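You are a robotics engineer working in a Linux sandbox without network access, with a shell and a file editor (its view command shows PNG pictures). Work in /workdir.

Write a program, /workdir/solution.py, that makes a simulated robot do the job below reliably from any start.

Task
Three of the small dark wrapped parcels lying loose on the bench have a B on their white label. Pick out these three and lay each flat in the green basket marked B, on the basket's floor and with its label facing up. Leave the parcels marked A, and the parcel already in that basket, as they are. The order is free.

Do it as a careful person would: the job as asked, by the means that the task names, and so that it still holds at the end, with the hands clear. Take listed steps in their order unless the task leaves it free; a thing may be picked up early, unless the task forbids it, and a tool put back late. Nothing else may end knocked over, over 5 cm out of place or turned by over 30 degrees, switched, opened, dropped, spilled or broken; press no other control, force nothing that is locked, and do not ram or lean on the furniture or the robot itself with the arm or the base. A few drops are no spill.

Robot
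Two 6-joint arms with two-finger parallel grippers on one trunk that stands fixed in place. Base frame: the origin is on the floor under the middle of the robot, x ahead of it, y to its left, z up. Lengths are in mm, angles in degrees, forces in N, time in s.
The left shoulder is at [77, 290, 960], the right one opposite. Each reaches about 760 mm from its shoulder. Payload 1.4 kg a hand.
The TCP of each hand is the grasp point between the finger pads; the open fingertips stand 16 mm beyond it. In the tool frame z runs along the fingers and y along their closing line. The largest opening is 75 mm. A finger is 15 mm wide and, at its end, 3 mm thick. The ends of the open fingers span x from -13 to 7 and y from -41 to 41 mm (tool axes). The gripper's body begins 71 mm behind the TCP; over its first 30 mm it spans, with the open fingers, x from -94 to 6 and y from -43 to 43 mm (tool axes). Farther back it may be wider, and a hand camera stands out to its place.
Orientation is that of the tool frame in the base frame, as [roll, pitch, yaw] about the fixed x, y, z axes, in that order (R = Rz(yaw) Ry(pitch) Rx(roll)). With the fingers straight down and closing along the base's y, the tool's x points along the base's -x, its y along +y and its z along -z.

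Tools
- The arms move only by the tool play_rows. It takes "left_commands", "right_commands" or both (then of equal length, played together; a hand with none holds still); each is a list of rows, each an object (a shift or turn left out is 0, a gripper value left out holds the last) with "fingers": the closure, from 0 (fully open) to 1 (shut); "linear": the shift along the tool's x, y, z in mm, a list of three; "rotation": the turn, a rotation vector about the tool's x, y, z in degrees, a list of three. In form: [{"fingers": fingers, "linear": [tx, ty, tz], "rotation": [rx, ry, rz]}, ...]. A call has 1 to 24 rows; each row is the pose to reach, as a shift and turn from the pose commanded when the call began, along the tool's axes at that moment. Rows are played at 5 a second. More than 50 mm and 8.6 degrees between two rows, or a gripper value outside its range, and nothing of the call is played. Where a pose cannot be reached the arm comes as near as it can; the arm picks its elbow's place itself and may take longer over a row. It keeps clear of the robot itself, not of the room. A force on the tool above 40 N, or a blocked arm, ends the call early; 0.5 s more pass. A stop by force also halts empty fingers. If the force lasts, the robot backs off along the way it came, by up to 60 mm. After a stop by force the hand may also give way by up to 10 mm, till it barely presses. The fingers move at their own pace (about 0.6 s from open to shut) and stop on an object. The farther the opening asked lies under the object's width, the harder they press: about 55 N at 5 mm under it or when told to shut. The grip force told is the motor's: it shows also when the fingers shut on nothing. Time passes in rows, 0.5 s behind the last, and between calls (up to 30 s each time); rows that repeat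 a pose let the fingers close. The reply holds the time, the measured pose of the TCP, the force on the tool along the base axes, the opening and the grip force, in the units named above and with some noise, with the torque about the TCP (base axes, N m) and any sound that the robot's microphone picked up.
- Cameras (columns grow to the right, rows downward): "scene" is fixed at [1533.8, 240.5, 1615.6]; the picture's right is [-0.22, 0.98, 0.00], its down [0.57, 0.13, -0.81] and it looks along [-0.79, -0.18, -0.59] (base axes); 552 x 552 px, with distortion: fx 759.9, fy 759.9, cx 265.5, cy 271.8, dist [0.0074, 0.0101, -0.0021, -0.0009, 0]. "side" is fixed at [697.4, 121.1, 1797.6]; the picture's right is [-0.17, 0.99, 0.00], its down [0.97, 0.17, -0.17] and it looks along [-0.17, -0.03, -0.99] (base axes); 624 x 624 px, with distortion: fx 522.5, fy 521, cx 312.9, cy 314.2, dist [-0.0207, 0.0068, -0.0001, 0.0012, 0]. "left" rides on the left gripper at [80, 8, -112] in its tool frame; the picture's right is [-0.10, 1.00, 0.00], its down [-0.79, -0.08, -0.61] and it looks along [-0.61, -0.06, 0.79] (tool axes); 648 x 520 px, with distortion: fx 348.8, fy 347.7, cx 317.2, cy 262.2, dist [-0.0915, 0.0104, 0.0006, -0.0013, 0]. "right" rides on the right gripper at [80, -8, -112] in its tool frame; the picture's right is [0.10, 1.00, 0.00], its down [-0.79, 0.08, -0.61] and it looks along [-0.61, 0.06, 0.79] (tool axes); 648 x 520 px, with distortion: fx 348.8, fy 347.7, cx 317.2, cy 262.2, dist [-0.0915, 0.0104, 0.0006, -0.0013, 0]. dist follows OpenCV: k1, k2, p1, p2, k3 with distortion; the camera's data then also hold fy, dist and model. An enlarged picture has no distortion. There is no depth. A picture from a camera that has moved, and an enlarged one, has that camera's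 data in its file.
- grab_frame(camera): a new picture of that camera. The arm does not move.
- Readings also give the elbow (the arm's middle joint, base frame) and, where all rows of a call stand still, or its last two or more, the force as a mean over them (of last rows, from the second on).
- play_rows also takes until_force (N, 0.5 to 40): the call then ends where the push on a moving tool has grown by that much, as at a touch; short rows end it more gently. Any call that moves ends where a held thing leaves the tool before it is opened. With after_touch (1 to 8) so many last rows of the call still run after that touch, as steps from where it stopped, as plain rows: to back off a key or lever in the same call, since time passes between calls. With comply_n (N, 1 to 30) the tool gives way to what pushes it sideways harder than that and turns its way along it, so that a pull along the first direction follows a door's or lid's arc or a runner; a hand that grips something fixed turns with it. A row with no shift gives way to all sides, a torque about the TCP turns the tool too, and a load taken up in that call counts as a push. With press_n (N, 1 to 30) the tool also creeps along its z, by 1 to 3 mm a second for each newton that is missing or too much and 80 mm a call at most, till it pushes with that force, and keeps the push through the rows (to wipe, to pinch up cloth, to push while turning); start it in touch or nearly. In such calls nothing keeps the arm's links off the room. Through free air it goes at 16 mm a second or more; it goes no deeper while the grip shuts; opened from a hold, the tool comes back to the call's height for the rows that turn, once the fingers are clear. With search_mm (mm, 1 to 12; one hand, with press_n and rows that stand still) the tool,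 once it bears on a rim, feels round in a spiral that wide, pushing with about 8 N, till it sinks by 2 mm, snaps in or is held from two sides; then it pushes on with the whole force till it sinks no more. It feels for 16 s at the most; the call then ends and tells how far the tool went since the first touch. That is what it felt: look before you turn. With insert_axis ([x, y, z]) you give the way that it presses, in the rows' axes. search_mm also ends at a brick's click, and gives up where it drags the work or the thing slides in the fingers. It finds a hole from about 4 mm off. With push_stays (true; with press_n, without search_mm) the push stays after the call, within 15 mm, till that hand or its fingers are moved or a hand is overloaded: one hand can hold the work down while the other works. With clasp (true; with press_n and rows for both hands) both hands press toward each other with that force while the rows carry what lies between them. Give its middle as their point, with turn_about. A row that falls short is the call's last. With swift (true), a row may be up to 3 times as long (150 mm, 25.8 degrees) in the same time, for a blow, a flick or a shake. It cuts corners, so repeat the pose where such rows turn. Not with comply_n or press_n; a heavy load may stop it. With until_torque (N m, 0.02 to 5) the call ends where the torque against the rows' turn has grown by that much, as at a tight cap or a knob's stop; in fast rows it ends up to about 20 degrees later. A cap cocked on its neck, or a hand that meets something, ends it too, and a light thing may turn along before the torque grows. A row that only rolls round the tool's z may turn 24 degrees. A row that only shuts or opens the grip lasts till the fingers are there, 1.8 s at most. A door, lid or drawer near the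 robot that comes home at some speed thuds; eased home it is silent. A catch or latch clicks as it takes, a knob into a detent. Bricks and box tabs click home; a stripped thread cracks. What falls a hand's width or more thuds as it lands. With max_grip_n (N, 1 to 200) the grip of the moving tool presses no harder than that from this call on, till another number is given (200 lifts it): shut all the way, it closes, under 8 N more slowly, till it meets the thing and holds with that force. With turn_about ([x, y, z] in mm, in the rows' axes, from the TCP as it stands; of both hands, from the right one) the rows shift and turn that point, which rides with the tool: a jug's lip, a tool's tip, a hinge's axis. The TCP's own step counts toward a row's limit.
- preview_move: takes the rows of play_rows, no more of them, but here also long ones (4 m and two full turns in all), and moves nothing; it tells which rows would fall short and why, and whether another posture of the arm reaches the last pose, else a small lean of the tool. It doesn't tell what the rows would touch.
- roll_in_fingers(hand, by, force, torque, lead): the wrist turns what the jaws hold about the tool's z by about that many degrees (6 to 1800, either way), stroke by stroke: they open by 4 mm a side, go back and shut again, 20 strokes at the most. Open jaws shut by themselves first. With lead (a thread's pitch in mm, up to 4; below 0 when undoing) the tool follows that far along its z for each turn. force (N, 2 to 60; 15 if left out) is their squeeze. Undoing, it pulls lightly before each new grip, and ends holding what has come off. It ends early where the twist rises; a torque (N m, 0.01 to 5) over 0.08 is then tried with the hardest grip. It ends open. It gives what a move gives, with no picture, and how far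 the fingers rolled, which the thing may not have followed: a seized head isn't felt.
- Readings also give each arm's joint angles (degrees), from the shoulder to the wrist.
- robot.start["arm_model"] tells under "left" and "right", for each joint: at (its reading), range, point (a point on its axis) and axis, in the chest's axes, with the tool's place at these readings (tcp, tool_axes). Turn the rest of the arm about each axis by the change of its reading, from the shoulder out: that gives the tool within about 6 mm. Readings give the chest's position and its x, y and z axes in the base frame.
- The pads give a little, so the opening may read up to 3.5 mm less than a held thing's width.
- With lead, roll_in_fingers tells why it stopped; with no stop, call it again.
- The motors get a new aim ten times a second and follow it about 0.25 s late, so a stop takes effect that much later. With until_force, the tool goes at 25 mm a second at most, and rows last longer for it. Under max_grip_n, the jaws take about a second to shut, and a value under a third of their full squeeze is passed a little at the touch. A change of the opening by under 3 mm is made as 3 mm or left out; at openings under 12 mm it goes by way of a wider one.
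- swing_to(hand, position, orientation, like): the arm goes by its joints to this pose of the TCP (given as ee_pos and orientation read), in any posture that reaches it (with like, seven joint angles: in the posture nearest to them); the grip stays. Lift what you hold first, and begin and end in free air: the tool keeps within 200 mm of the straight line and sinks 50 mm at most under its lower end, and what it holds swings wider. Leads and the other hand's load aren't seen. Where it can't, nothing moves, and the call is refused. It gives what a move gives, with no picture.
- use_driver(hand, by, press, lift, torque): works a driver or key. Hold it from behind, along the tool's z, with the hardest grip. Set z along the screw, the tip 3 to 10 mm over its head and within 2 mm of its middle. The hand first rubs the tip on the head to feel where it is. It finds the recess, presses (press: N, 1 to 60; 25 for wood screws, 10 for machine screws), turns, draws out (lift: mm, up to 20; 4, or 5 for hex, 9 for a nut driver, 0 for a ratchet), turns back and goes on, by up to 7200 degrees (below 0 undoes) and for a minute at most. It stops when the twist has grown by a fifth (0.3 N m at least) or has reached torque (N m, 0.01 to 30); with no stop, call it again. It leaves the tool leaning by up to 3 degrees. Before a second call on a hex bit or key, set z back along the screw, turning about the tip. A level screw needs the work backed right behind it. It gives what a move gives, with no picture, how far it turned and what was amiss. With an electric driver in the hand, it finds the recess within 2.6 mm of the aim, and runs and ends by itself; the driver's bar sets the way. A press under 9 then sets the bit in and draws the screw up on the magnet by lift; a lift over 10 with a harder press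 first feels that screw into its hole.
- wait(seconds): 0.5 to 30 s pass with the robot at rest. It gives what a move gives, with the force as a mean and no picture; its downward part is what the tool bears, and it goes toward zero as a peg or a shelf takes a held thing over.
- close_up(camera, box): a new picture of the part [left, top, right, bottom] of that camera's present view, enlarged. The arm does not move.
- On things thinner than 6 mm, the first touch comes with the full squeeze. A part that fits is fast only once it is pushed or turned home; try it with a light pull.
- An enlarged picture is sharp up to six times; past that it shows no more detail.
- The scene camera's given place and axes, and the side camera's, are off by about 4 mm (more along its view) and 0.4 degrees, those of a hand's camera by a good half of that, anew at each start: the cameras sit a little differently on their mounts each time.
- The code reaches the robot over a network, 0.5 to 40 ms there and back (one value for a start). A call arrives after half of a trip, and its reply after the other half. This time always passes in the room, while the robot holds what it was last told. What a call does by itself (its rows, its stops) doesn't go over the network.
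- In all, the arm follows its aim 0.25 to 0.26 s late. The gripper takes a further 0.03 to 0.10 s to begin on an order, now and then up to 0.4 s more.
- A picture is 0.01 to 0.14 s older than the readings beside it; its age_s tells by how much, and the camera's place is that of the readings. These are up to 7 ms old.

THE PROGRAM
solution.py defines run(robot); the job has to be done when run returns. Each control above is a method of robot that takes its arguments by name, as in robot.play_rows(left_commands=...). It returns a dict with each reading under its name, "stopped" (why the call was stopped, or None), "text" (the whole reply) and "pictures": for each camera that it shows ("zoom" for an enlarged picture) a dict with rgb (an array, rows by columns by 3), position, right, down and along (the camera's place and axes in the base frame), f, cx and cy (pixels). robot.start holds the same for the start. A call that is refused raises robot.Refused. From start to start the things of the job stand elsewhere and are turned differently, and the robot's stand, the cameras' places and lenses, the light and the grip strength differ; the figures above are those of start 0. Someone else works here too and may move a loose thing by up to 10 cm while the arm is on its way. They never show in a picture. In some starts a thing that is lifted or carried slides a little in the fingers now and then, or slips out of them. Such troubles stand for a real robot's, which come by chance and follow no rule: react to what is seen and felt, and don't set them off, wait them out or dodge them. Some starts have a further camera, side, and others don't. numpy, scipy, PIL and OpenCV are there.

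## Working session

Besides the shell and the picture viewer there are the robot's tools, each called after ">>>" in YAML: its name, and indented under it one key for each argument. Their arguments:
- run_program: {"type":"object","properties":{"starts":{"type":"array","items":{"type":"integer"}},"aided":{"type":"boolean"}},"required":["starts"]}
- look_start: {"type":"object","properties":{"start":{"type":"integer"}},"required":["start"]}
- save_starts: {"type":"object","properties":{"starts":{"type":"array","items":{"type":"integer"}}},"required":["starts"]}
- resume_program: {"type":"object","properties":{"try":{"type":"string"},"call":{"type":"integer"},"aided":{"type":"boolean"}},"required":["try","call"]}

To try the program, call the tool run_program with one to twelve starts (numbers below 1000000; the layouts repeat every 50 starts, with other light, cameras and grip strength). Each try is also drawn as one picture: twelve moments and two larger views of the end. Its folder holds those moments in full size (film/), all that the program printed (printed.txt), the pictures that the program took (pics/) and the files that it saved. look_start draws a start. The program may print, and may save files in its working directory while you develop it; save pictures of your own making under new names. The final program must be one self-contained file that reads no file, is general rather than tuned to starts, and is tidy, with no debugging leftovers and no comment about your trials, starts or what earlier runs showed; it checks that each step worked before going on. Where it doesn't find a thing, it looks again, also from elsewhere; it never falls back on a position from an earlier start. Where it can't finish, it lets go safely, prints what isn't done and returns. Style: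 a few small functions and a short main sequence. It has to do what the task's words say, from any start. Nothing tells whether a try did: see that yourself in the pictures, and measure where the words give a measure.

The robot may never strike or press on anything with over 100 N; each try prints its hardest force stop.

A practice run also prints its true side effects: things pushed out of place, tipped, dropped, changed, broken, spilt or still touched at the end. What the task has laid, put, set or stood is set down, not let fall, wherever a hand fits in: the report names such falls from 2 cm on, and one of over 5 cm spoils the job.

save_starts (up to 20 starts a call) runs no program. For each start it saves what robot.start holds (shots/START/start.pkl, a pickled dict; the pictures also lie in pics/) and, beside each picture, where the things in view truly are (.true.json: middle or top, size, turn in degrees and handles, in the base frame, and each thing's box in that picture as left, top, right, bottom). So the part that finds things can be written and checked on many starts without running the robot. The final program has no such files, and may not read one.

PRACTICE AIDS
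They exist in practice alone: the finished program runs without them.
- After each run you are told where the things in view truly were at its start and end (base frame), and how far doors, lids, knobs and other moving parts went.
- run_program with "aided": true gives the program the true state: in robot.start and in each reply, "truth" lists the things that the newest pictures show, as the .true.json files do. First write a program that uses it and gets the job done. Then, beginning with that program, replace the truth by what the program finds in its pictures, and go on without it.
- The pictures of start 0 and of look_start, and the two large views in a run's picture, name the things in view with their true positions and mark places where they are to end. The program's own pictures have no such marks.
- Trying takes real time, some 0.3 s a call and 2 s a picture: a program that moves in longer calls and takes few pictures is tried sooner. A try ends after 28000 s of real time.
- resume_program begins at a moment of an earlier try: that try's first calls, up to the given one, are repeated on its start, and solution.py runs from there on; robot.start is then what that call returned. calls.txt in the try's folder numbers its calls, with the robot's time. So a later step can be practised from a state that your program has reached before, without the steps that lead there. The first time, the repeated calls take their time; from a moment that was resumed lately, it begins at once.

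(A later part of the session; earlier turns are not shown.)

View /workdir/dev/ends_031.png

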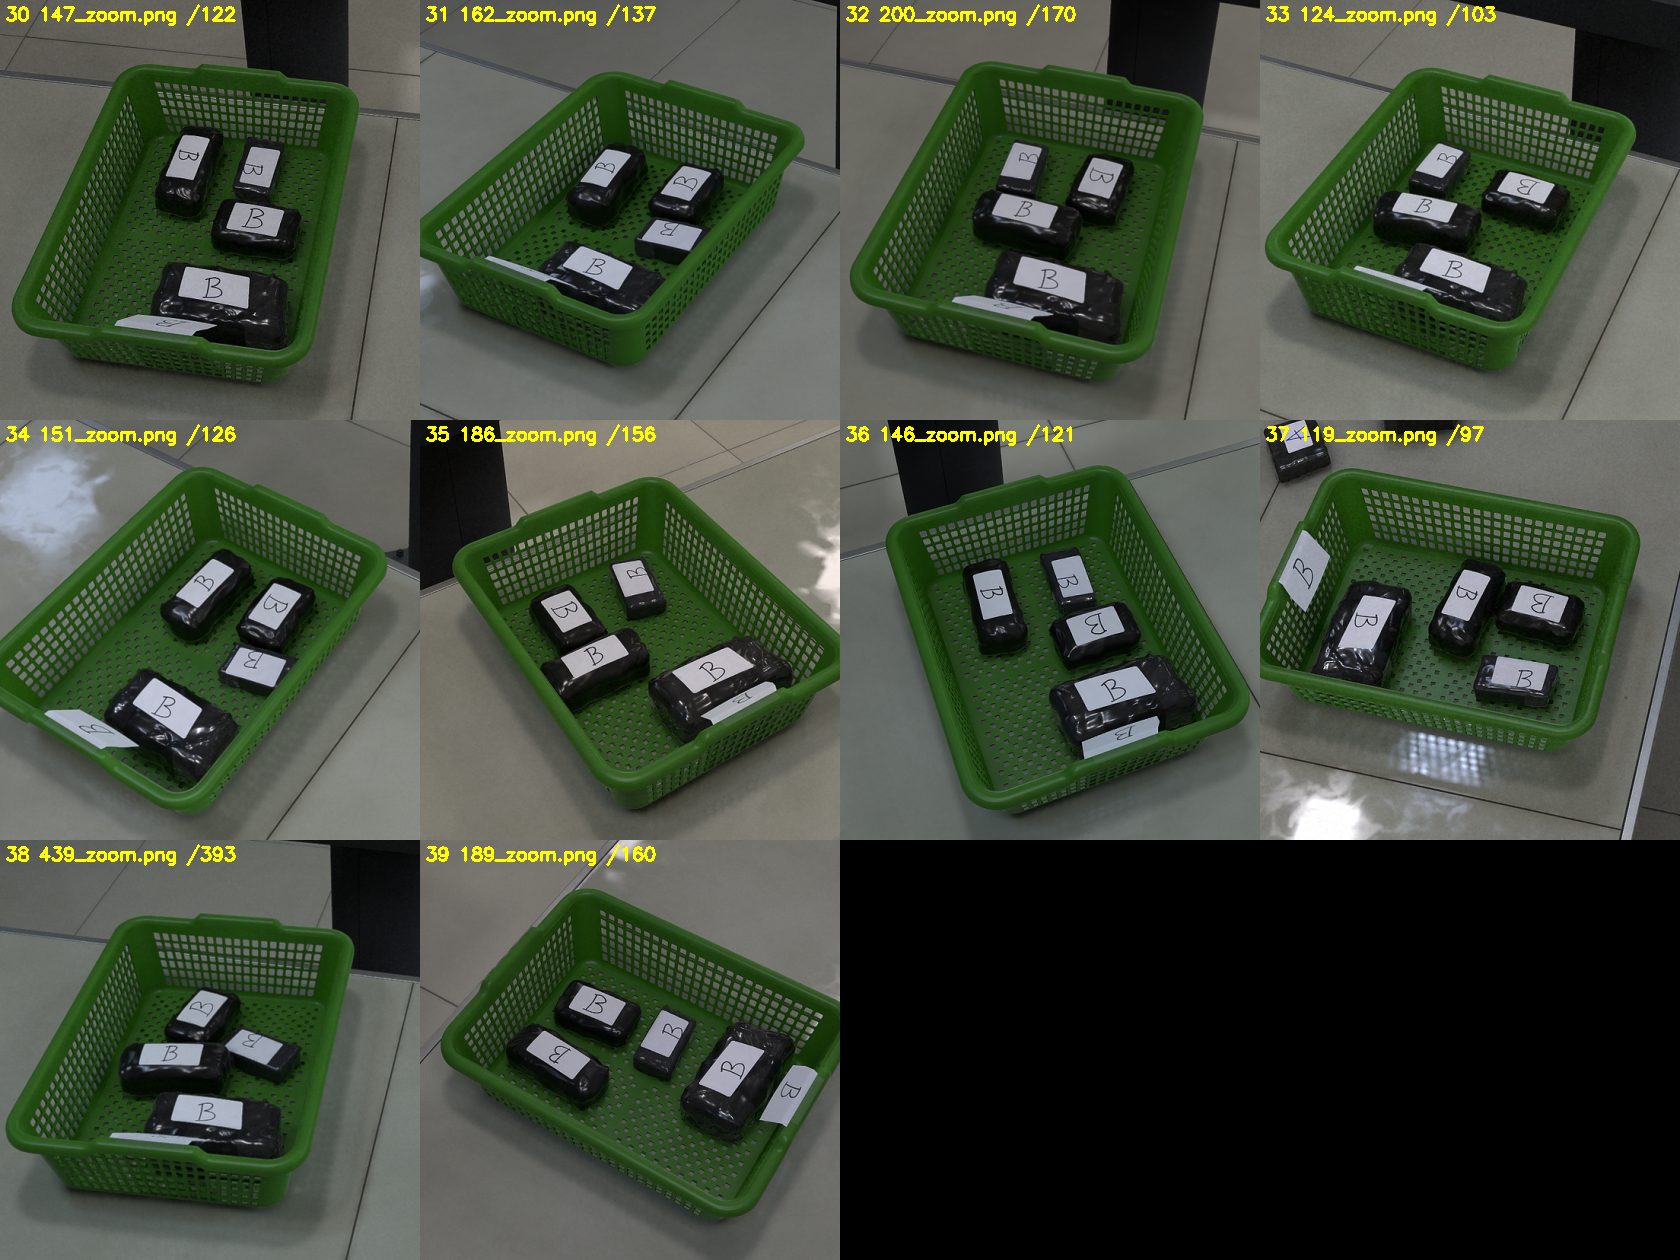

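```bash
cd /workdir && sed -n 1,480p solution.py
```

```text
"""Lay the three loose parcels marked B flat, label up, into the green basket marked B.

Lengths are in mm and angles in degrees, in the robot's base frame. A pose is a point and a
rotation matrix; the geometry takes whole arrays of poses at once.
"""
from contextlib import suppress
from dataclasses import dataclass, replace
from itertools import combinations, product

import cv2
import numpy as np
from scipy.ndimage import map_coordinates
from scipy.optimize import least_squares
from scipy.spatial.transform import Rotation

WANTED = 3                      # parcels to be put into the basket
BENCH, FLOOR, RIM = 750, 754, 847   # heights of the bench, the basket's floor and its rim
FRONT = 215                     # how far before the basket's middle a parcel can lie on the bench
CARRY = 920                     # height of the TCP from which all it holds clears the rim
GRIP_FORCE = 22                 # N, gentle enough for a light carton
OPENING = 75                    # the fingers' widest
RELEASE = 10                    # how much wider than a parcel they open to let it go
TIGHT = 4                       # a grip that costs more is not tried
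SLIDE_PRESS = 32                # how far under a parcel's top the fingers aim to draw it, 600 mm out
SPLAY = 0.45                    # the share of that by which the soft arm then gives way outward
ROUNDS = 24                     # steps of the job, failed ones included, before it is given up
GREEN = 0.13                    # how much greener than red and blue the basket is at least
BLUE = 0.3                      # how much bluer than red the counter on the bench is at least
CLOSE = 2000                    # pixels that a label fills when it is seen from close by
LEANS = range(-15, 41, 5)       # of the fingers on a parcel
FLIP = (48, -65)                # their leans as they take and let go a parcel to topple it end over end
TIP = 50                        # their roll that lets a parcel fall off its side
# Where the hands look for parcels, from the basket's middle.
SIGHTS = np.array([(x, side * y, 0) for (x, y), side in product(
    [(0, 1), (70, 1), (-90, 1), (-100, 270), (80, 270), (-10, 330), (110, 400)], (1, -1))])

# Parcel formats: length, width and height, and the label's length and width.
LOOSE_FORMATS = [((78, 44, 23), (52.5, 33.2)), ((86, 57, 33), (52, 34.3)), ((109, 50, 42), (60.8, 31.1))]
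RESIDENT_FORMAT = ((131, 71, 48), (66, 35))     # the parcel that lies in the basket already
# Level sections of the basket's outside: height, half length, half width, corner radius.
SECTIONS = np.vstack([np.linspace((750.5, 143.3, 105.1, 18), (830, 157.9, 119.5, 18), 12),
                      [(830.5, 170.5, 134.5, 32.5), (838.7, 169.1, 133.1, 31.1),
                       (843.5, 165.1, 129.1, 27.1), (845, 170, 46, 3), (850, 165, 46, 3)]])

SHOULDER = {'left': np.array([60., 300, 960]), 'right': np.array([60., -300, 960])}
UPPER_ARM, FOREARM, WRIST, SHOULDER_OFFSET = 264, 252.3, 74, 20
TCP_FROM_WRIST = np.array([44.3, 0, 166.3])
JOINT_RANGE = np.array([(-110, -25, 14, -86, -80, -114), (110, 115, 145, 86, 80, 114)])
PAD = np.array([-6., 0, 5])     # middle of the grip in the tool frame
UP = np.array([0., 0, 1])


class Setback(Exception):
    """A step did not work; the hand is safe and the bench has to be looked at again."""


# ---------------------------------------------------------------- geometry

def unit(vectors):
    return vectors / (np.linalg.norm(vectors, axis=-1, keepdims=True) + 1e-12)


def distance(a, b):
    return np.linalg.norm(a - b, axis=-1)


def inverse(R):
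    return np.swapaxes(R, -1, -2)


def apply(R, vectors):
    return (R @ np.asarray(vectors, float)[..., None])[..., 0]


def spin(axis, angle):
    """Rotation about the x, y or z axis (0, 1, 2)."""
    i, j = (axis + 1) % 3, (axis + 2) % 3
    R = np.zeros(np.shape(angle) + (3, 3))
    R[..., axis, axis] = 1
    R[..., i, i] = R[..., j, j] = np.cos(np.radians(angle))
    R[..., j, i] = np.sin(np.radians(angle))
    R[..., i, j] = -R[..., j, i]
    return R


def turn(vector):
    return Rotation.from_rotvec(vector, degrees=True).as_matrix()


def turn_vector(R):
    return Rotation.from_matrix(R).as_rotvec(degrees=True)


def bearing(vectors):
    return np.degrees(np.arctan2(vectors[..., 1], vectors[..., 0]))


def tool(yaw, lean=0, roll=0):
    """Fingers down, then leant forward along yaw and rolled to the left of it."""
    return spin(2, yaw) @ spin(0, roll) @ spin(1, 180 - lean)


def between(start, end, fraction):
    """The pose at that fraction of the straight way from one pose to another."""
    return (start[0] + fraction * (end[0] - start[0]),
            turn(fraction * turn_vector(end[1] @ inverse(start[1]))) @ start[1])


def chain(corners, step):
    """Points about a step apart along a line through the corners."""
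    corners = np.array(corners, float)
    return np.vstack([np.linspace(a, b, int(distance(a, b) / step) + 1, endpoint=False)
                      for a, b in zip(corners, corners[1:])] + [corners[-1:]])


def corner_gap(a, b):
    """Signed distance from the region a < 0 and b < 0."""
    return np.sqrt(np.maximum(a, 0) ** 2 + np.maximum(b, 0) ** 2) + np.minimum(np.maximum(a, b), 0)


def rounded_gap(points, half_length, half_width, radius):
    """Signed distance, seen from above, from a rectangle with round corners."""
    return corner_gap(np.abs(points[..., 0]) - half_length + radius,
                      np.abs(points[..., 1]) - half_width + radius) - radius


@dataclass(eq=False)
class Basket:
    p: np.ndarray               # its middle, at height 0
    R: np.ndarray

    def gap(self, points):
        """Signed distance of points from its walls."""
        local = (points - self.p) @ self.R
        inside = np.minimum(local[..., 2] - FLOOR, 85) / 6 - rounded_gap(local, 140, 103.5, 16)
        outside = rounded_gap(local, 171, 134.5, 32)
        return corner_gap(np.maximum(inside, outside), local[..., 2] - RIM)

    def holds(self, points, margin=0):
        return rounded_gap((points - self.p) @ self.R, 155, 119, 25) < margin


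@dataclass(eq=False)
class Parcel:
    p: np.ndarray               # middle of its top, with the label
    R: np.ndarray               # x along it, z out of the label
    size: tuple
    label: tuple = None
    state: str = 'loose'        # then 'released' and 'settled'; or 'tumbled', 'resident' or 'other'
    letter: str = 'B'
    pixels: float = 0           # size of its label in the best picture so far

    def gap(self, points):
        local = (points - self.p[..., None, :]) @ self.R
        return corner_gap(rounded_gap(local, self.size[0] / 2, self.size[1] / 2, 6), local[..., 2])

    def outline(self):
        """The corners of its top, and points round and along its bottom."""
        length, width, height = self.size
        top = np.array([(1, 1, 0), (-1, 1, 0), (-1, -1, 0), (1, -1, 0), (1, 1, 0)])
        top = top * (length / 2 - 1, width / 2 - 1, 0)
        bottom = np.vstack([chain(top, 30)[1:], np.outer((-0.25, 0, 0.25), (length, 0, 0))])
        points = np.vstack([top[:4], bottom - height * UP])
        return self.p[..., None, :] + points @ inverse(self.R)

    def tilt(self):
        return np.degrees(np.arccos(min(self.R[2, 2], 1)))

    def flat(self):
        return self.tilt() < 9

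    def carried(self, p, R):
        """This parcel, given in the tool frame, when the tool is at the pose."""
        return replace(self, p=p + apply(R, self.p), R=R @ self.R)


def pose_of(side, joints):
    """The tool's pose for six joint angles; the elbow is straight at 0."""
    swing, shoulder, elbow, wrist, roll, twist = np.moveaxis(joints, -1, 0)
    arm = SHOULDER_OFFSET * np.array([1., 0, 0])
    pitch = 0
    for joint, length in ((shoulder, UPPER_ARM), (elbow, FOREARM), (wrist, WRIST)):
        pitch = pitch + joint
        arm = arm + length * spin(1, pitch)[..., 2]
    R = spin(2, swing) @ spin(1, pitch) @ spin(0, roll) @ spin(2, twist)
    return SHOULDER[side] + apply(spin(2, swing), arm) + R @ TCP_FROM_WRIST, R


def joints_of(side, p, R):
    """The joint angles for a pose; the elbow's comes out below 0 where it is out of reach."""
    wrist = p - R @ TCP_FROM_WRIST - SHOULDER[side]
    M = spin(2, -bearing(wrist)) @ R
    pitch = np.arctan2(M[..., 0, 2], M[..., 2, 2]) % (2 * np.pi)
    out = np.hypot(wrist[..., 0], wrist[..., 1]) - SHOULDER_OFFSET - WRIST * np.sin(pitch)
    up = wrist[..., 2] - WRIST * np.cos(pitch)
    cosine = (out ** 2 + up ** 2 - UPPER_ARM ** 2 - FOREARM ** 2) / (2 * UPPER_ARM * FOREARM)
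    elbow = np.arccos(np.clip(cosine, -1, 1)) - np.maximum(cosine - 1, 0)
    shoulder = np.arctan2(out, up) - np.arctan2(FOREARM * np.sin(elbow),
                                                UPPER_ARM + FOREARM * np.cos(elbow))
    return np.degrees(np.stack([np.radians(bearing(wrist)), shoulder, elbow, pitch - shoulder - elbow,
                                -np.arcsin(M[..., 1, 2]), np.arctan2(M[..., 1, 0], M[..., 1, 1])], -1))


def hand_points(opening):
    """Points on the fingers, body and camera in the tool frame, and the radius round each."""
    finger = np.vstack([chain([(-12, 3, 16), (-62, 23, -42), (-93, 27, -54), (5, 27, -54), (5, 3, 16)], 17),
                        [(5, 27, -66), (5, 0, 16), (-12, 0, 16), (5, 0, -4), (-26, 0, -4)]])
    body = chain([(-94, 14, -72), (-94, 43, -72), (6, 43, -72), (6, 14, -72)], 30)
    half = np.vstack([finger, body]) + np.multiply.outer(
        np.asarray(opening) / 2, [(0, 1, 0)] * len(finger) + [(0, 0, 0)] * len(body))
    camera = np.linspace((6, 0, -119), (86, 0, -119), 6) + 0 * half[..., :1, :]
    points = np.concatenate([half, half * (1, -1, 1), camera], -2)
    return points, np.r_[np.zeros(2 * half.shape[-2]), 9, 9, 9, 9, 11, 17]


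# ---------------------------------------------------------------- pictures

class View:
    """A picture without its distortion, and the pose of its camera."""

    def __init__(self, picture):
        self.K = np.array([(picture['f'], 0, picture['cx']),
                           (0, picture.get('fy', picture['f']), picture['cy']), (0, 0, 1)])
        self.p = np.array(picture['position'], float)
        self.R = np.column_stack([picture['right'], picture['down'], picture['along']])
        rgb = picture['rgb']
        if 'dist' in picture:
            rgb = cv2.undistort(rgb, self.K, np.array(picture['dist'], float))
        self.grey = cv2.cvtColor(rgb, cv2.COLOR_RGB2GRAY).astype(np.float32)
        red, green, blue = cv2.split(cv2.GaussianBlur(rgb, (0, 0), 0.8).astype(np.float32))
        self.green = (green - np.maximum(red, blue)) / (green + 12)
        self.blue = (blue - red) / np.maximum(blue, self.grey.mean() + 1) * (blue > green)
        self.fingers = []       # the outlines of those that stand in front of the camera

    def project(self, points):
        seen = (points - self.p) @ self.R @ self.K.T
        return seen[..., :2] / np.maximum(seen[..., 2:], 1)

    def rays(self, pixels):
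        """Directions of pixels in the camera's axes."""
        return np.insert(np.asarray(pixels, float), 2, 1, -1) @ np.linalg.inv(self.K).T

    def cast(self, pixels, point, normal=UP):
        """Where the pixels lie on a plane that faces the camera."""
        rays = self.rays(pixels) @ self.R.T
        return self.p + rays * (((point - self.p) @ normal) / np.minimum(rays @ normal, -1e-3))[..., None]

    def hull(self, points):
        """The polygon that covers these points in the picture."""
        return cv2.convexHull(np.int32(self.project(points).round()))


def sample(image, pixels):
    return map_coordinates(image, [pixels[..., 1], pixels[..., 0]], order=1, mode='nearest')


def blobs_in(mask):
    mask = cv2.morphologyEx(np.uint8(mask), cv2.MORPH_OPEN, np.ones((3, 3), np.uint8))
    contours, _ = cv2.findContours(mask, cv2.RETR_EXTERNAL, cv2.CHAIN_APPROX_NONE)
    return [contour[:, 0].astype(float) for contour in contours if cv2.contourArea(contour) > 400]


def green_edge(view, blobs):
    """Pixels where the blobs stand out against the bench, and the outward direction at each."""
    pixels = np.vstack([blob[::4] for blob in blobs])
    along = np.vstack([(np.roll(blob, -3, 0) - np.roll(blob, 3, 0))[::4] for blob in blobs])
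    outward = unit(along[:, ::-1] * (-1, 1))
    hull = cv2.convexHull(np.float32(pixels))
    depth = np.array([cv2.pointPolygonTest(hull, pixel, True) for pixel in pixels])
    lit = np.median(view.grey[view.green > GREEN])
    clear = ((pixels > 5).all(1) & (pixels + 6 < view.grey.shape[::-1]).all(1) & (depth < 15)
             & (sample(view.grey, pixels + 4 * outward) > 0.9 * lit)
             & (sample(view.green, pixels + 9 * outward) < 0.1))
    return pixels[clear], outward[clear]


def fit_outline(view, edge, placed, mean, cov):
    """Refine an estimate so that the basket's outline falls on the green edge.

    placed(x) gives the camera's pose and the basket for the unknowns x. Returns their new mean
    and covariance, and how many edge pixels agree with them.
    """
    def gaps(x, pixels):
        p, R, basket = placed(x)
        rays = view.rays(pixels) @ R.T
        reach = (SECTIONS[:, 0] - p[2]) / np.minimum(rays[:, 2:], -0.02)
        points = (p - basket.p + rays[:, None] * reach[..., None]) @ basket.R
        return rounded_gap(points, *SECTIONS[:, 1:].T).min(1)

    def residuals(x):
        miss = gaps(x, pixels) / mm_per_pixel / tolerance
        return np.r_[0.3 * np.sign(miss) * np.sqrt(np.log1p(miss ** 2)), whiten @ (x - mean)]

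    pixels, outward = edge
    whiten, x = np.linalg.inv(np.linalg.cholesky(cov)), mean
    for tolerance in (25, 10, 4, 1.5):
        least = distance(placed(x)[0], placed(x)[2].p + RIM * UP) / view.K[0, 0] / 2
        mm_per_pixel = np.maximum(np.abs(gaps(x, pixels + outward) - gaps(x, pixels)), least)
        fit = least_squares(residuals, x, max_nfev=25)
        x = fit.x
    agree = np.sum(np.abs(gaps(x, pixels) / mm_per_pixel) < 2)
    return x, np.linalg.inv(fit.jac.T @ fit.jac), agree


def find_basket(view, known=None, error=None, turn_doubt=0.3):
    """The green basket nearest to the robot in a camera's view, and that camera's error.

    The first picture of a camera is made to agree with a known basket; later ones keep the
    camera's error and show whether the basket has moved. Returns None on failure.
    """
    def placed(x):
        return view.p + x[3:6], turn(x[6:]) @ view.R, Basket(np.r_[x[:2], 0], spin(2, x[2]))

    def middle(blob):
        return view.cast((blob.min(0) + blob.max(0)) / 2, (BENCH + RIM) / 2 * UP)

    doubts = (40, 0.1, 0.005) if error is not None else (0.1 if known else 40, 7, turn_doubt)
    cov, error = np.diag(np.repeat(doubts, 3) ** 2), np.zeros(6) if error is None else error
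    for blob in sorted(blobs_in(view.green > GREEN), key=lambda blob: np.linalg.norm(middle(blob))):
        edge = green_edge(view, [blob])
        guesses = ([(*known.p[:2], bearing(known.R[:, 0]))] if known
                   else [(*middle(blob)[:2], yaw) for yaw in (0, 60, -60)])
        if len(edge[0]) > 60 and (not known or distance(middle(blob)[:2], known.p[:2]) < 180):
            x, _, agree = max((fit_outline(view, edge, placed, np.r_[guess, error], cov)
                               for guess in guesses), key=lambda fit: fit[2])
            if agree > 0.5 * len(edge[0]):
                return placed(x)[2], x[3:]
    return None


def find_counters(view):
    """Each blue box, as a thing to keep clear of; it stands where its outlines at two heights overlap."""
    for blob in blobs_in(view.blue > BLUE):
        low, high = (cv2.convexHull(np.float32(view.cast(blob, z * UP)[:, :2])) for z in (BENCH, BENCH + 30))
        area, foot = cv2.intersectConvexConvex(low, high)
        if 2500 < area < 10000:
            middle, (length, width), yaw = cv2.minAreaRect(foot)
            yield Parcel(np.r_[middle, BENCH + 35], spin(2, yaw), (length + 8, width + 8, 35),
                         state='other', letter=None, pixels=area)


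def sharpen(grey, quad):
    """Move the sides of a bright quadrangle onto its edges; also tells how clear those are."""
    middle = quad.mean(0)
    white = np.percentile(sample(grey, np.linspace(middle, quad, 26)[5:21:3]), 65)
    lines, clear = [], []
    for a, b in zip(quad, np.roll(quad, -1, 0)):
        outward = unit((b - a)[::-1] * (1, -1))
        outward *= np.sign(outward @ (a - middle))
        across = np.linspace(-1, 1, 25) * (2.5 + 0.03 * distance(a, b))
        side = np.linspace(a, b, 26)[2:-2]
        profiles = sample(grey, side[:, None] + across[:, None] * outward)
        paper = profiles[:, :6].max(1)
        step = (profiles[:, -8:].min(1) < 0.62 * paper) & (paper > 0.6 * white)
        if step.sum() < 5:
            return quad, 0
        drop = -np.diff(profiles)
        drop = np.maximum(drop - 0.5 * np.abs(drop.max(1, keepdims=True)), 1e-9)
        edge = side + (drop @ (across[1:] + across[:-1]) / 2 / drop.sum(1))[:, None] * outward
        dx, dy, x, y = cv2.fitLine(np.float32(edge[step]), cv2.DIST_HUBER, 0.4, 0.01, 0.01).ravel()
        lines.append(np.array([dy, -dx, dx * y - dy * x], float))
        clear.append(np.mean(step & (np.abs(edge @ lines[-1][:2] + lines[-1][2]) < across[-1] / 4)))
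    corners = np.cross(np.roll(lines, 1, 0), lines)
    return corners[:, :2] / (corners[:, 2:] + 1e-12), (min(clear) + np.mean(clear)) / 2


def find_labels(view):
    """The corners of all bright quadrangles that stand on something darker."""
    smooth, found = cv2.GaussianBlur(view.grey, (0, 0), 0.6), []
    for level in np.geomspace(55, 215, 14):
        contours, _ = cv2.findContours(np.uint8(smooth > level), cv2.RETR_LIST, cv2.CHAIN_APPROX_SIMPLE)
        for contour in contours:
            hull = cv2.convexHull(contour)
            area, filled = cv2.contourArea(hull), cv2.contourArea(contour)
            if len(hull) < 4 or not 200 < area < 0.2 * smooth.size or filled < 0.65 * area:
                continue
            quad = np.float32(cv2.approxPolyN(hull, 4).reshape(-1, 2))
            if len(quad) == 4 and area > 0.88 * cv2.contourArea(quad):
                quad, clear = sharpen(view.grey, quad.astype(float))
                quad, clear = sharpen(view.grey, quad) if clear > 0.3 else (quad, 0)
                if clear > 0.55:
                    found.append((clear, quad))
    labels = []
    for _, quad in sorted(found, key=lambda entry: -entry[0]):
        if all(cv2.pointPolygonTest(np.float32(other), quad.mean(0), False) < 0 for other in labels):
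            labels.append(quad)
    return labels


def lay_out(view, quad, point, normal=UP):
    """A label's corners, counterclockwise from the start of a long side, in pixels and on a plane."""
    corners = view.cast(quad, point, normal)
    sides = np.roll(corners, -1, 0) - corners
    order = np.arange(4) if np.cross(sides[0], sides[1]) @ normal > 0 else np.array([1, 0, 3, 2])
    if distance(sides[0], sides[2]) < distance(sides[1], sides[3]):
        order = np.roll(order, 1)
    return quad[order], corners[order]


def letter_templates(strokes, widths):
    """A letter's pen strokes, drawn in many sizes, widths and turns."""
    templates = []
    for size, width, quarter, slant in product((15, 18, 21, 24), widths, range(4), (-8, 0, 8)):
        shape = spin(2, 90 * quarter + slant)[:2, :2] * (size * width, size) * 4
        lines = [np.int32((np.array(stroke) / 10 - 0.5) @ shape.T + 72) for stroke in strokes]
        drawn = cv2.polylines(np.zeros((144, 144), np.float32), lines, False, 1, 3)
        templates.append(cv2.GaussianBlur(drawn, (0, 0), 4)[2::4, 2::4].copy())
    return templates


LETTERS = {'A': letter_templates([[(0, 10), (5, 0), (10, 10)], [(1, 6), (9, 6)]], (0.6, 0.75, 0.9)),
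           'B': letter_templates([[(1, 0), (1, 10)],
                                  [(0, 0), (6, 0), (8.5, 1.5), (7.5, 3.5), (3.5, 4.7), (8.5, 5.8),
                                   (10, 7.8), (7, 9.7), (0, 10)]], (0.45, 0.57, 0.7))}


def read_letter(view, quad):
    """'A' or 'B' for a label's corners as lay_out orders them, or None."""
    upright = np.float32([(-2, 70), (108, 70), (108, -2), (-2, -2)])
    warp = cv2.getPerspectiveTransform(np.float32(quad), upright)
    patch = cv2.warpPerspective(view.grey, warp, (106, 68))
    paper = cv2.morphologyEx(patch, cv2.MORPH_CLOSE, np.ones((11, 11), np.uint8))
    ink = cv2.resize(1 - patch / (paper + 1), None, fx=0.5, fy=0.5, interpolation=cv2.INTER_AREA)
    ink = cv2.GaussianBlur(np.pad(np.maximum(ink - np.median(ink), 0), 8), (0, 0), 0.8)
    match = {letter: max(cv2.matchTemplate(ink, each, cv2.TM_CCOEFF_NORMED).max() for each in templates)
             for letter, templates in LETTERS.items()}
    best = max(match, key=match.get)
    return best if match[best] > max(0.72, min(match.values()) + 0.05) else None


def fit_label(view, quad, size, label, point, normal=UP, height_doubt=4, tilt_doubt=6):
    """The parcel whose label has these corners and lies about in the given plane, and the misfit."""
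    def parcel(x):
        return Parcel(corners.mean(0) + R @ x[:3], R @ turn(x[3:]), size, label)

    def residuals(x):
        found = parcel(x)
        miss = view.project(found.p + model @ found.R.T) - quad
        return np.r_[miss.ravel() / 0.6, x[2] / height_doubt, x[3:5] / tilt_doubt]

    quad, corners = lay_out(view, quad, point, normal)
    along = unit(corners[1] + corners[2] - corners[0] - corners[3])
    R = np.column_stack([along, np.cross(normal, along), normal])
    model = np.array([(-1, -1, 0), (1, -1, 0), (1, 1, 0), (-1, 1, 0)]) * (*label, 0) / 2
    fit = least_squares(residuals, np.zeros(6), max_nfev=30)
    return parcel(fit.x), np.sqrt(2 * fit.cost)


def rings(parcel, size, margins):
    """Points along rectangles on a parcel's top, each by a margin wider all round than the size."""
    square = chain([(-1, -1, 0), (1, -1, 0), (1, 1, 0), (-1, 1, 0), (-1, -1, 0)], 0.22)[:-1]
    points = np.array([square * (size[0] / 2 + margin, size[1] / 2 + margin, 0) for margin in margins])
    return parcel.p[:, None, None] + points @ inverse(parcel.R)[:, None]


def locate(view, expected, leeway):
    """A known parcel as its label's edges show it, or None.

    The leeway is how far it may be from the expected pose, along and about its own axes.
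    """
    def parcel(x):
        return replace(expected, p=expected.p + x[..., :3] @ expected.R.T, R=expected.R @ turn(x[..., 3:]))

    def contrast(x):
        points = rings(parcel(x), expected.label, (-0.7, -2, -4, 0.7, 2, 4))
        bright = sample(brightness, view.project(points))
        return np.tanh((bright[:, :3] - bright[:, 3:]) / 0.6).mean((1, 2))

    brightness, leeway = np.log(cv2.GaussianBlur(view.grey, (0, 0), 0.7) + 5), np.array(leeway, float)
    x = minimise(lambda x: 0.03 * np.sum((x / leeway) ** 2, 1) - contrast(x), -leeway, leeway, (5, 5))
    grazing = unit(view.p - expected.p) @ expected.R[:, 2] < 0.33
    return None if grazing or contrast(x[None])[0] < 0.45 else parcel(x)


def find_body(view, lost, basket, things):
    """The parcel as it lies near where it was lost with no label on top, by its dark outline; or None."""
    def parcel(x, height):
        middle = lost.p * (1, 1, 0) + x * (1, 1, 0) + (BENCH + height) * UP
        return replace(lost, p=middle, R=spin(2, x[..., 2]), state='tumbled')
```

```bash
cd /workdir && sed -n 481,860p solution.py
```

```text
    def match(x, size):
        top, around = np.split(rings(parcel(x, size[2] - 3), size, (-4, -7, 0, 3)), 2, 1)
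        down = (size[2] - 8) * UP * (np.sum((around - top) * (view.p - around), -1, keepdims=True) > 0)
        pixels = view.project(np.array([top, top - down, around - down]))
        top, side, around = map_coordinates(light, [pixels[..., 1], pixels[..., 0]], order=0, cval=np.nan)
        edge = np.nan_to_num(np.tanh(2 * (around - side)) - 0.5 * (top > np.log(0.55)))
        sides, middle = edge.mean(1).reshape(len(x), 4, -1).mean(2), parcel(x, 0).p
        amid_others = np.any([thing.gap(middle) < 50 for thing in things if thing.letter == 'A'], 0)
        unlikely = amid_others | (middle[:, 0] < basket.p[0] - FRONT) | (unit(view.p - middle)[:, 2] < 0.6)
        return (2 * sides.mean(1) + sides.min(1)) / 3 - unlikely

    hidden = np.zeros(view.grey.shape, np.uint8)
    for outline in view.fingers + [thing.outline() for thing in things]:
        if (outline.mean(0) - view.p) @ view.R[:, 2] > 80:
            cv2.fillConvexPoly(hidden, view.hull(outline), 1)
    for blob in blobs_in(view.blue > BLUE):
        cv2.fillConvexPoly(hidden, cv2.convexHull(np.int32(blob)), 1)
    light = np.log((cv2.GaussianBlur(view.grey, (0, 0), 1) + 5) / np.percentile(view.grey, 80))
    light += np.clip(4 * view.green, 0, 1)
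    light[cv2.dilate(hidden, np.ones((9, 9), np.uint8)) > 0] = np.nan
    reach = np.array([130, 130, 90])
    fits = [(minimise(lambda x: -match(x, size), -reach, reach, (20, 20, 45)), size)
            for size in (lost.size, np.take(lost.size, (0, 2, 1)))]
    x, size = max(fits, key=lambda fit: match(fit[0][None], fit[1]))
    return parcel(x, lost.size[2]) if match(x[None], size) > 0.3 else None


def wrapper(view, quad, shade):
    """1 where the picture is darker than that share of the label's white, 0 where green, else -1."""
    white = np.median(sample(view.grey, np.linspace(quad, quad.mean(0), 5)[1:3]))
    return np.where(view.green > GREEN, 0., np.where(view.grey < shade * white, 1, -1))


def identify(view, quad, formats, support):
    """The parcel with this label, in the format that best fits the label and the dark shape round it.

    Returns None if the label does not face up.
    """
    def score(parcel, misfit):
        mask = np.zeros(dark.shape, np.uint8)
        body = replace(parcel, size=np.subtract(parcel.size, (3, 3, 2))).outline()
        cv2.fillConvexPoly(mask, view.hull(body), 1)
        cv2.fillConvexPoly(mask, np.int32(quad.round()), 0)
        mm_per_pixel = (parcel.p - view.p) @ view.R[:, 2] / view.K[0, 0]
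        return dark[mask > 0].sum() * mm_per_pixel ** 2 - 120 * misfit - 15 * parcel.tilt() ** 2

    dark = wrapper(view, quad, 0.36)
    fits = [fit_label(view, quad, size, label, (support + size[2] - 1) * UP) for size, label in formats]
    parcel, misfit = max(fits, key=lambda fit: score(*fit))
    facing = unit((view.p - parcel.p) * (1, 1, 0))
    upright = [fit_label(view, quad, size, label, parcel.p, facing, 30, 40) for size, label in formats]
    on_its_side = any(other.tilt() > 60 and less < misfit - 4 for other, less in upright)
    return parcel if misfit < 12 and parcel.tilt() < 45 and not on_its_side else None


def labels_on_wrappers(view):
    """Each label of a likely size that has something dark round it, and its corners in the room."""
    for quad in find_labels(view):
        quad, corners = lay_out(view, quad, (BENCH + 35) * UP)
        sides = distance(corners, np.roll(corners, 1, 0))
        if sides.min() > 20 and sides.max() < 95:
            wider = corners + 4 * unit(corners - corners.mean(0))
            ring = view.project(chain([*wider, wider[0]], 5))
            if np.mean(sample(wrapper(view, quad, 0.45), ring) > 0) > 0.45:
                yield quad, corners


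# ---------------------------------------------------------------- planning

def risk(margin):
    """What it costs to leave only that margin, in mm or degrees."""
    return 10 * np.exp(-np.maximum(margin, 0) / 3) - 4 * np.minimum(margin, 0)


def within_reach(arm, p, R, most=28):
    """The pose, tilted away from the shoulder just as far as the arm needs to reach it."""
    radial = spin(2, bearing(p - SHOULDER[arm.side]))
    tilts = np.arange(0, most + 1, 4).reshape((-1,) + (1,) * (p.ndim - 1))
    options = radial @ spin(1, -tilts) @ inverse(radial) @ R
    best = np.argmax(np.minimum(arm.slack(p, options), 12) - tilts / 20, 0)
    return p, np.take_along_axis(options, np.asarray(best)[None, ..., None, None], 0)[0]


def above(arm, p, R):
    """The pose at carrying height from which the fingers come down edgewise to this one."""
    way = UP - R[..., 2:, 1] * R[..., :, 1]
    return within_reach(arm, p + way * (CARRY - p[..., 2:]) / way[..., 2:], R)


def over(arm, pose, height):
    """The pose at that height on the way down to a pose."""
    top = above(arm, *pose)
    return between(pose, top, min(height / (top[0][2] - pose[0][2]), 1))


def swept(arm, pose, opening, load=None):
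    """Points of the hand and its load on the way down to the poses, lowest first, their radii,
    and the least room that the joints have on that way."""
    points, radii = hand_points(opening)
    if load is not None:
        points = np.concatenate([np.broadcast_to(points, load.shape[:-2] + points.shape), load], -2)
        radii = np.r_[radii, np.zeros(load.shape[-2])]
    top = above(arm, *pose)
    way = [between(pose, top, fraction) for fraction in (0, 0.12, 0.26, 0.44, 0.65)]
    return (np.stack([p[:, None] + points @ inverse(R) for p, R in way]), radii,
            np.minimum(arm.slack(*pose), arm.slack(*top)))


def descent_cost(sweep, basket, things):
    """The risk of touching anything, or of running out of reach, on such a way."""
    points, radii, slack = sweep
    gaps = [basket.gap(points)] + [thing.gap(points[:3]) for thing in things]
    return risk(np.min([(gap - radii).min((0, 2)) for gap in gaps], 0)) + risk(slack)


def improve(cost, x, low, high, rounds, share=1):
    """Random local search from each of the guesses x; returns them and their costs, best first.

    Each try changes that share of the unknowns.
    """
    rng = np.random.default_rng(0)
    costs = cost(x)
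    for _ in range(rounds):
        spread = 0.15 * 0.04 ** rng.random((len(x), 1)) * (high - low) * (rng.random(x.shape) < share)
        trial = np.clip(x + spread * rng.normal(size=x.shape), low, high)
        trial_costs = cost(trial)
        x, costs = np.where((trial_costs < costs)[:, None], trial, x), np.minimum(costs, trial_costs)
    return x[np.argsort(costs)], np.sort(costs)


def good_guesses(cost, low, high, cell):
    """Good points of a box, drawn from different cells of its first axes, and their costs."""
    x = np.random.default_rng(0).uniform(low, high, (5000, len(low)))
    x = x[np.argsort(cost(x))]
    firsts = np.unique(x[:, :len(cell)] // cell, axis=0, return_index=True)[1]
    x = x[np.sort(firsts)[:160]]
    stray = np.r_[np.divide(cell, 2), (high - low)[len(cell):]]
    return improve(cost, x, np.maximum(low, x - stray), np.minimum(high, x + stray), 25)


def minimise(cost, low, high, cell):
    """The best point that such a search finds in a box."""
    return improve(cost, good_guesses(cost, low, high, cell)[0][:40], low, high, 100, 0.6)[0][0]


@dataclass
class Grasp:
    cost: float
    pose: tuple
    opening: float
    lean: float
    pads: np.ndarray            # where the pads take hold, from the middle of the parcel's top


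def plain_grasp(parcel):
    """The grip to reckon with for a parcel that first has to be drawn to a free place."""
    return Grasp(0, None, OPENING, 20, (13 - 0.7 * parcel.size[2]) * UP)


def plan_grasps(arm, parcel, basket, things, leans=LEANS, short=0):
    """For each lean, the best grip across the parcel's width, about so far short of its middle."""
    length, width, height = parcel.size
    lean, flip, roll, skew, offset, room = np.array(list(product(
        leans, (0, 180), range(-15, 16, 5), (-8, 0, 8), (-10, 0, 10), (6, 9, 13))), float).T
    opening = np.minimum(width + 2 * room, OPENING)
    too_low = np.maximum(3 - 0.3 * height + (opening / 2 + 3) * np.abs(np.sin(np.radians(roll))), 0)
    pads = np.c_[offset - short, 0 * offset, 13 - 0.7 * height + too_low]
    frame = parcel.R @ spin(2, flip)
    R = frame @ tool(skew, lean, roll)
    p = parcel.p + apply(frame, pads) - R @ PAD
    cost = (((lean - 10) / 45) ** 2 + np.maximum(lean - 25, 0) / 10 + (roll / 16) ** 2 + (skew / 14) ** 2
            + (offset / 18) ** 2 + (too_low / 4) ** 2 + (OPENING - opening) / 80)
    near = arm.slack(p, R) > 0
    cost[~near] = 99
    if near.any():
        cost[near] += descent_cost(swept(arm, (p[near], R[near]), opening[near]), basket, [parcel, *things])
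    best = [np.argmin(np.where(lean == each, cost, np.inf)) for each in leans]
    return [Grasp(cost[i], (p[i], R[i]), opening[i], lean[i], pads[i]) for i in best]


def in_hand(parcel, lean, pads):
    """The parcel in the tool frame, once the fingers have shut on it."""
    R = inverse(tool(0, lean))
    return replace(parcel, p=PAD - apply(R, pads), R=R)


def set_down(held, basket, slot):
    """For a slot (x, y in the basket; the tool's yaw, lean and roll): the tool's pose as the held
    parcel touches the floor, the parcel once it lies flat, and how far it sinks when let go."""
    R = tool(slot[..., 2], slot[..., 3], slot[..., 4])
    parcel = held.carried(np.zeros(3), R)
    bottom = parcel.p - held.size[2] * parcel.R[..., 2]
    sink = bottom[..., 2] - parcel.outline()[..., 2].min(-1)
    spot = basket.p + slot[..., :2] @ basket.R[:, :2].T + FLOOR * UP
    flat = replace(held, p=spot + held.size[2] * UP, R=spin(2, bearing(parcel.R[..., 0])), state='released')
    return (spot + sink[..., None] * UP - bottom, R), flat, sink


def plan_layout(jobs, basket, things):
    """The grasp and slot for the first of the jobs (arm, parcel, grasps), such that the parcels of
    the others fit into the basket after it."""
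    def evaluate(job, x, earlier=()):
        arm, parcel, grasps = job
        pick = np.minimum(x[:, 5] * len(grasps), len(grasps) - 1).astype(int)
        grasp_cost, lean, pads = (np.array([getattr(grasp, name) for grasp in grasps])[pick]
                                  for name in ('cost', 'lean', 'pads'))
        held = in_hand(parcel, lean, pads)
        pose, flat, sink = set_down(held, basket, x)
        sweep = swept(arm, pose, parcel.size[1] + RELEASE, held.outline())
        cost = grasp_cost + (sink / 9) ** 2 + descent_cost(sweep, basket, [*things, *earlier])
        return cost, flat, sweep[0][0], pick

    def joint_cost(x):
        total, earlier = 0, []
        for job, slot in zip(jobs, np.split(x, len(jobs), 1)):
            cost, flat, _, _ = evaluate(job, slot, earlier)
            total, earlier = total + cost, earlier + [flat]
        return total

    low, high = np.array([(-115, -80, -130, -15, -20, 0), (115, 80, 130, 50, 20, 1)])
    options = [good_guesses(lambda x: evaluate(job, x)[0], low, high, (25, 25, 45))[0] for job in jobs]
    costs, flats, points, _ = zip(*map(evaluate, jobs, options))
    index = np.ix_(*(range(len(option)) for option in options))
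    total = sum(cost[i] for cost, i in zip(costs, index))
    for a, b in combinations(range(len(jobs)), 2):
        total = total + risk(flats[a].gap(points[b][:, None]).min(-1) + 4)[index[b], index[a]]
    best = np.unravel_index(np.argsort(total, None)[:600:6], total.shape)
    x = np.hstack([option[i] for option, i in zip(options, best)])
    low, high = np.tile([low, high], len(jobs))
    for count in (100, 30):
        x, total = improve(joint_cost, x[:count], low, high, 80, 0.25)
    return jobs[0][2][evaluate(jobs[0], x[:1])[3][0]], x[0, :5], total[0]


def plan_lift(arm, start, held, basket, things):
    """Where to raise a load to: away from the bench's front edge, as far as there is room."""
    hand, radii = hand_points(arm.width())
    points, radii = np.vstack([hand, held.outline()]), np.r_[radii, 0 * held.outline()[:, 0]]
    p, R = above(arm, *start)
    for inward, aside in product(np.arange(basket.p[0] - 80 - p[0], 0, -20), (0, 25, 50, 75)):
        goal = p + (inward, aside * arm.outward, 0), R
        way, axes = between(start, goal, np.linspace(0.2, 1, 7)[:, None])
        passed = way[:, None] + points @ inverse(axes)
        if min(arm.slack(*goal), *((thing.gap(passed) - radii).min() for thing in [basket, *things])) > 10:
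            return goal
    return p, R


def plan_spot(arm, held, attitude, basket, things):
    """A slot on the free bench beside the basket, for a tool with the given lean and roll."""
    def slots(x):
        return np.c_[x, np.tile(attitude, (len(x), 1))]

    def cost(x):
        pose, flat, _ = set_down(held, basket, slots(x))
        room = np.min([thing.gap(flat.outline()).min(1) for thing in [basket, *things]], 0)
        return (descent_cost(swept(arm, pose, OPENING, held.outline()), basket, things) + risk(room / 5)
                + (x[:, 0] / 100) ** 2)

    low, high = np.sort(np.array([(-120, 220, -30), (0, 310, 130)]) * (1, arm.outward, arm.outward), 0)
    return slots(minimise(cost, low, high, (30, 30, 45))[None])[0]


def plan_slide(arm, parcel, basket, things):
    """The pose of shut fingers on a parcel's top, and the shift to where it can be gripped."""
    def poses(x):
        shift, R = np.c_[x[:, :2], 0 * x[:, 0]], tool(*x[:, 2:].T)
        return shift, parcel.p - 0.3 * parcel.size[2] * unit(shift) - R @ (5, 0, 16), R

    def cost(x):
        shift, p, R = poses(x)
        total = np.linalg.norm(shift, axis=1) / 100 + (x[:, 3] / 50) ** 2 + (x[:, 4] / 40) ** 2
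        for fraction in (0, 0.5, 1):
            total += descent_cost(swept(arm, (p + fraction * shift, R), 0), basket, things)
        for fraction in (0.35, 0.7, 1):
            moved = parcel.outline() + fraction * shift[:, None]
            gap = np.min([thing.gap(moved).min(1) for thing in [basket, *things]], 0)
            total += risk(gap / 2) / 2
        goal = parcel.p + shift
        too_far = distance(goal[:, :2], SHOULDER[arm.side][:2]) - 500
        too_near = basket.p[0] - 120 - goal[:, 0]       # the bench is only known to reach so far
        return (total + np.maximum(50 - gap, 0) / 5 + np.maximum(too_far, 0) / 30
                + np.maximum(too_near, 0) / 5 * (shift[:, 0] < 0))

    low, high = np.array([(-160, -160, -130, 5, -35), (160, 160, 130, 55, 35)])
    shift, p, R = poses(minimise(cost, low, high, (40, 40, 45))[None])
    return (p[0], R[0]), shift[0]


# ---------------------------------------------------------------- the arms

class Arm:
    """One arm, steered by where its hand truly is.

    The joints read several degrees off. Their errors, and a shift of the whole arm, are estimated
    from the basket's outline in every picture of the hand's camera.
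    """
    DOUBT = np.array([1.5, 3, 3, 4, 3, 3, 8, 8, 4])
    DRIFT = np.array([0.3] * 6 + [1.5] * 3)

    def __init__(self, robot, side):
        self.robot, self.side, self.reply = robot, side, robot.start
        self.error, self.cov = np.zeros(9), np.diag(self.DOUBT ** 2)
        self.calibrated, self.aim = False, self.reading()
        self.outward = np.sign(SHOULDER[side][1])
        self.origin = None      # the pose at which it took what it carries

    def reading(self):
        orientation = Rotation.from_euler('xyz', self.reply[f'{self.side}_orientation'], degrees=True)
        return np.array(self.reply[f'{self.side}_ee_pos']), orientation.as_matrix()

    def width(self):
        return self.reply[f'{self.side}_gripper_width']

    def holding(self):
        return self.width() > 15 and self.reply[f'{self.side}_finger_force'] > 4

    def pose(self, error=None):
        error = self.error if error is None else error
        p, R = pose_of(self.side, joints_of(self.side, *self.reading()) + error[:6])
        return p + error[6:], R

    def joints(self, p, R):
        """What the joints read at a true pose."""
        return joints_of(self.side, p - self.error[6:], R) - self.error[:6]

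    def slack(self, p, R):
        """How far the joints, true and read, are from their limits at the poses."""
        read = self.joints(p, R)
        both = np.stack([read, read + self.error[:6]])
        return np.minimum(both - JOINT_RANGE[0], JOINT_RANGE[1] - both).min((0, -1))

    def play(self, rows, **options):
        self.reply = self.robot.play_rows(**{f'{self.side}_commands': rows}, **options)
        if self.reply['stopped']:
            self.aim = self.reading()
            lost = self.origin and not self.holding()
            raise Setback('the parcel slipped out' if lost else f'the {self.side} hand was stopped')

    def follow(self, way, step):
        """Move along way(0..1), a curve of read poses that starts at the last aim."""
        p, R = way(np.linspace(0, 1, 50))
        turns = np.linalg.norm(turn_vector(R[1:] @ inverse(R[:-1])), axis=1)
        count = int(49 * max(distance(p[1:], p[:-1]).max() / step, turns.max() / 7)) + 1
        p, R = way(np.arange(1, count + 1) / count)
        for first in range(0, count, 24):
            (p0, R0), poses = self.aim, list(zip(p, R))[first:first + 24]
            self.aim = poses[-1]
            self.play([{'linear': ((point - p0) @ R0).tolist(),
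                        'rotation': turn_vector(R0.T @ axes).tolist()} for point, axes in poses])

    def move(self, pose, step=7):
        """Aim straight at a true pose. The joints are soft, so the hand rests on what it meets."""
        start, goal = self.aim, pose_of(self.side, self.joints(*pose))
        self.follow(lambda fraction: between(start, goal, fraction[:, None]), step)

    def settle(self, pose):
        """Move to a pose in free air, and make up for what the joints lag behind."""
        self.move(pose, 15)
        for _ in range(2):
            if 2 < distance(self.reading()[0], self.aim[0]) < 20:
                self.aim = self.reading()
                self.move(pose)

    def rise(self):
        p, R = self.pose()
        if p[2] < CARRY - 20:
            self.move(over(self, (p, R), 40))
            self.move(above(self, p, R), 20)

    def travel(self, pose):
        """Go to a pose at or above carrying height, turning each joint the short way."""
        def way(fraction):
            p, R = pose_of(self.side, start + fraction[:, None] * (goal - start))
            return np.c_[p[:, :2], np.maximum(p[:, 2], np.interp(fraction, (0, 1), heights))], R

        self.rise()
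        self.aim = self.reading()
        start, goal = joints_of(self.side, *self.aim), self.joints(*pose)
        heights = self.aim[0][2], pose_of(self.side, goal)[0][2]
```

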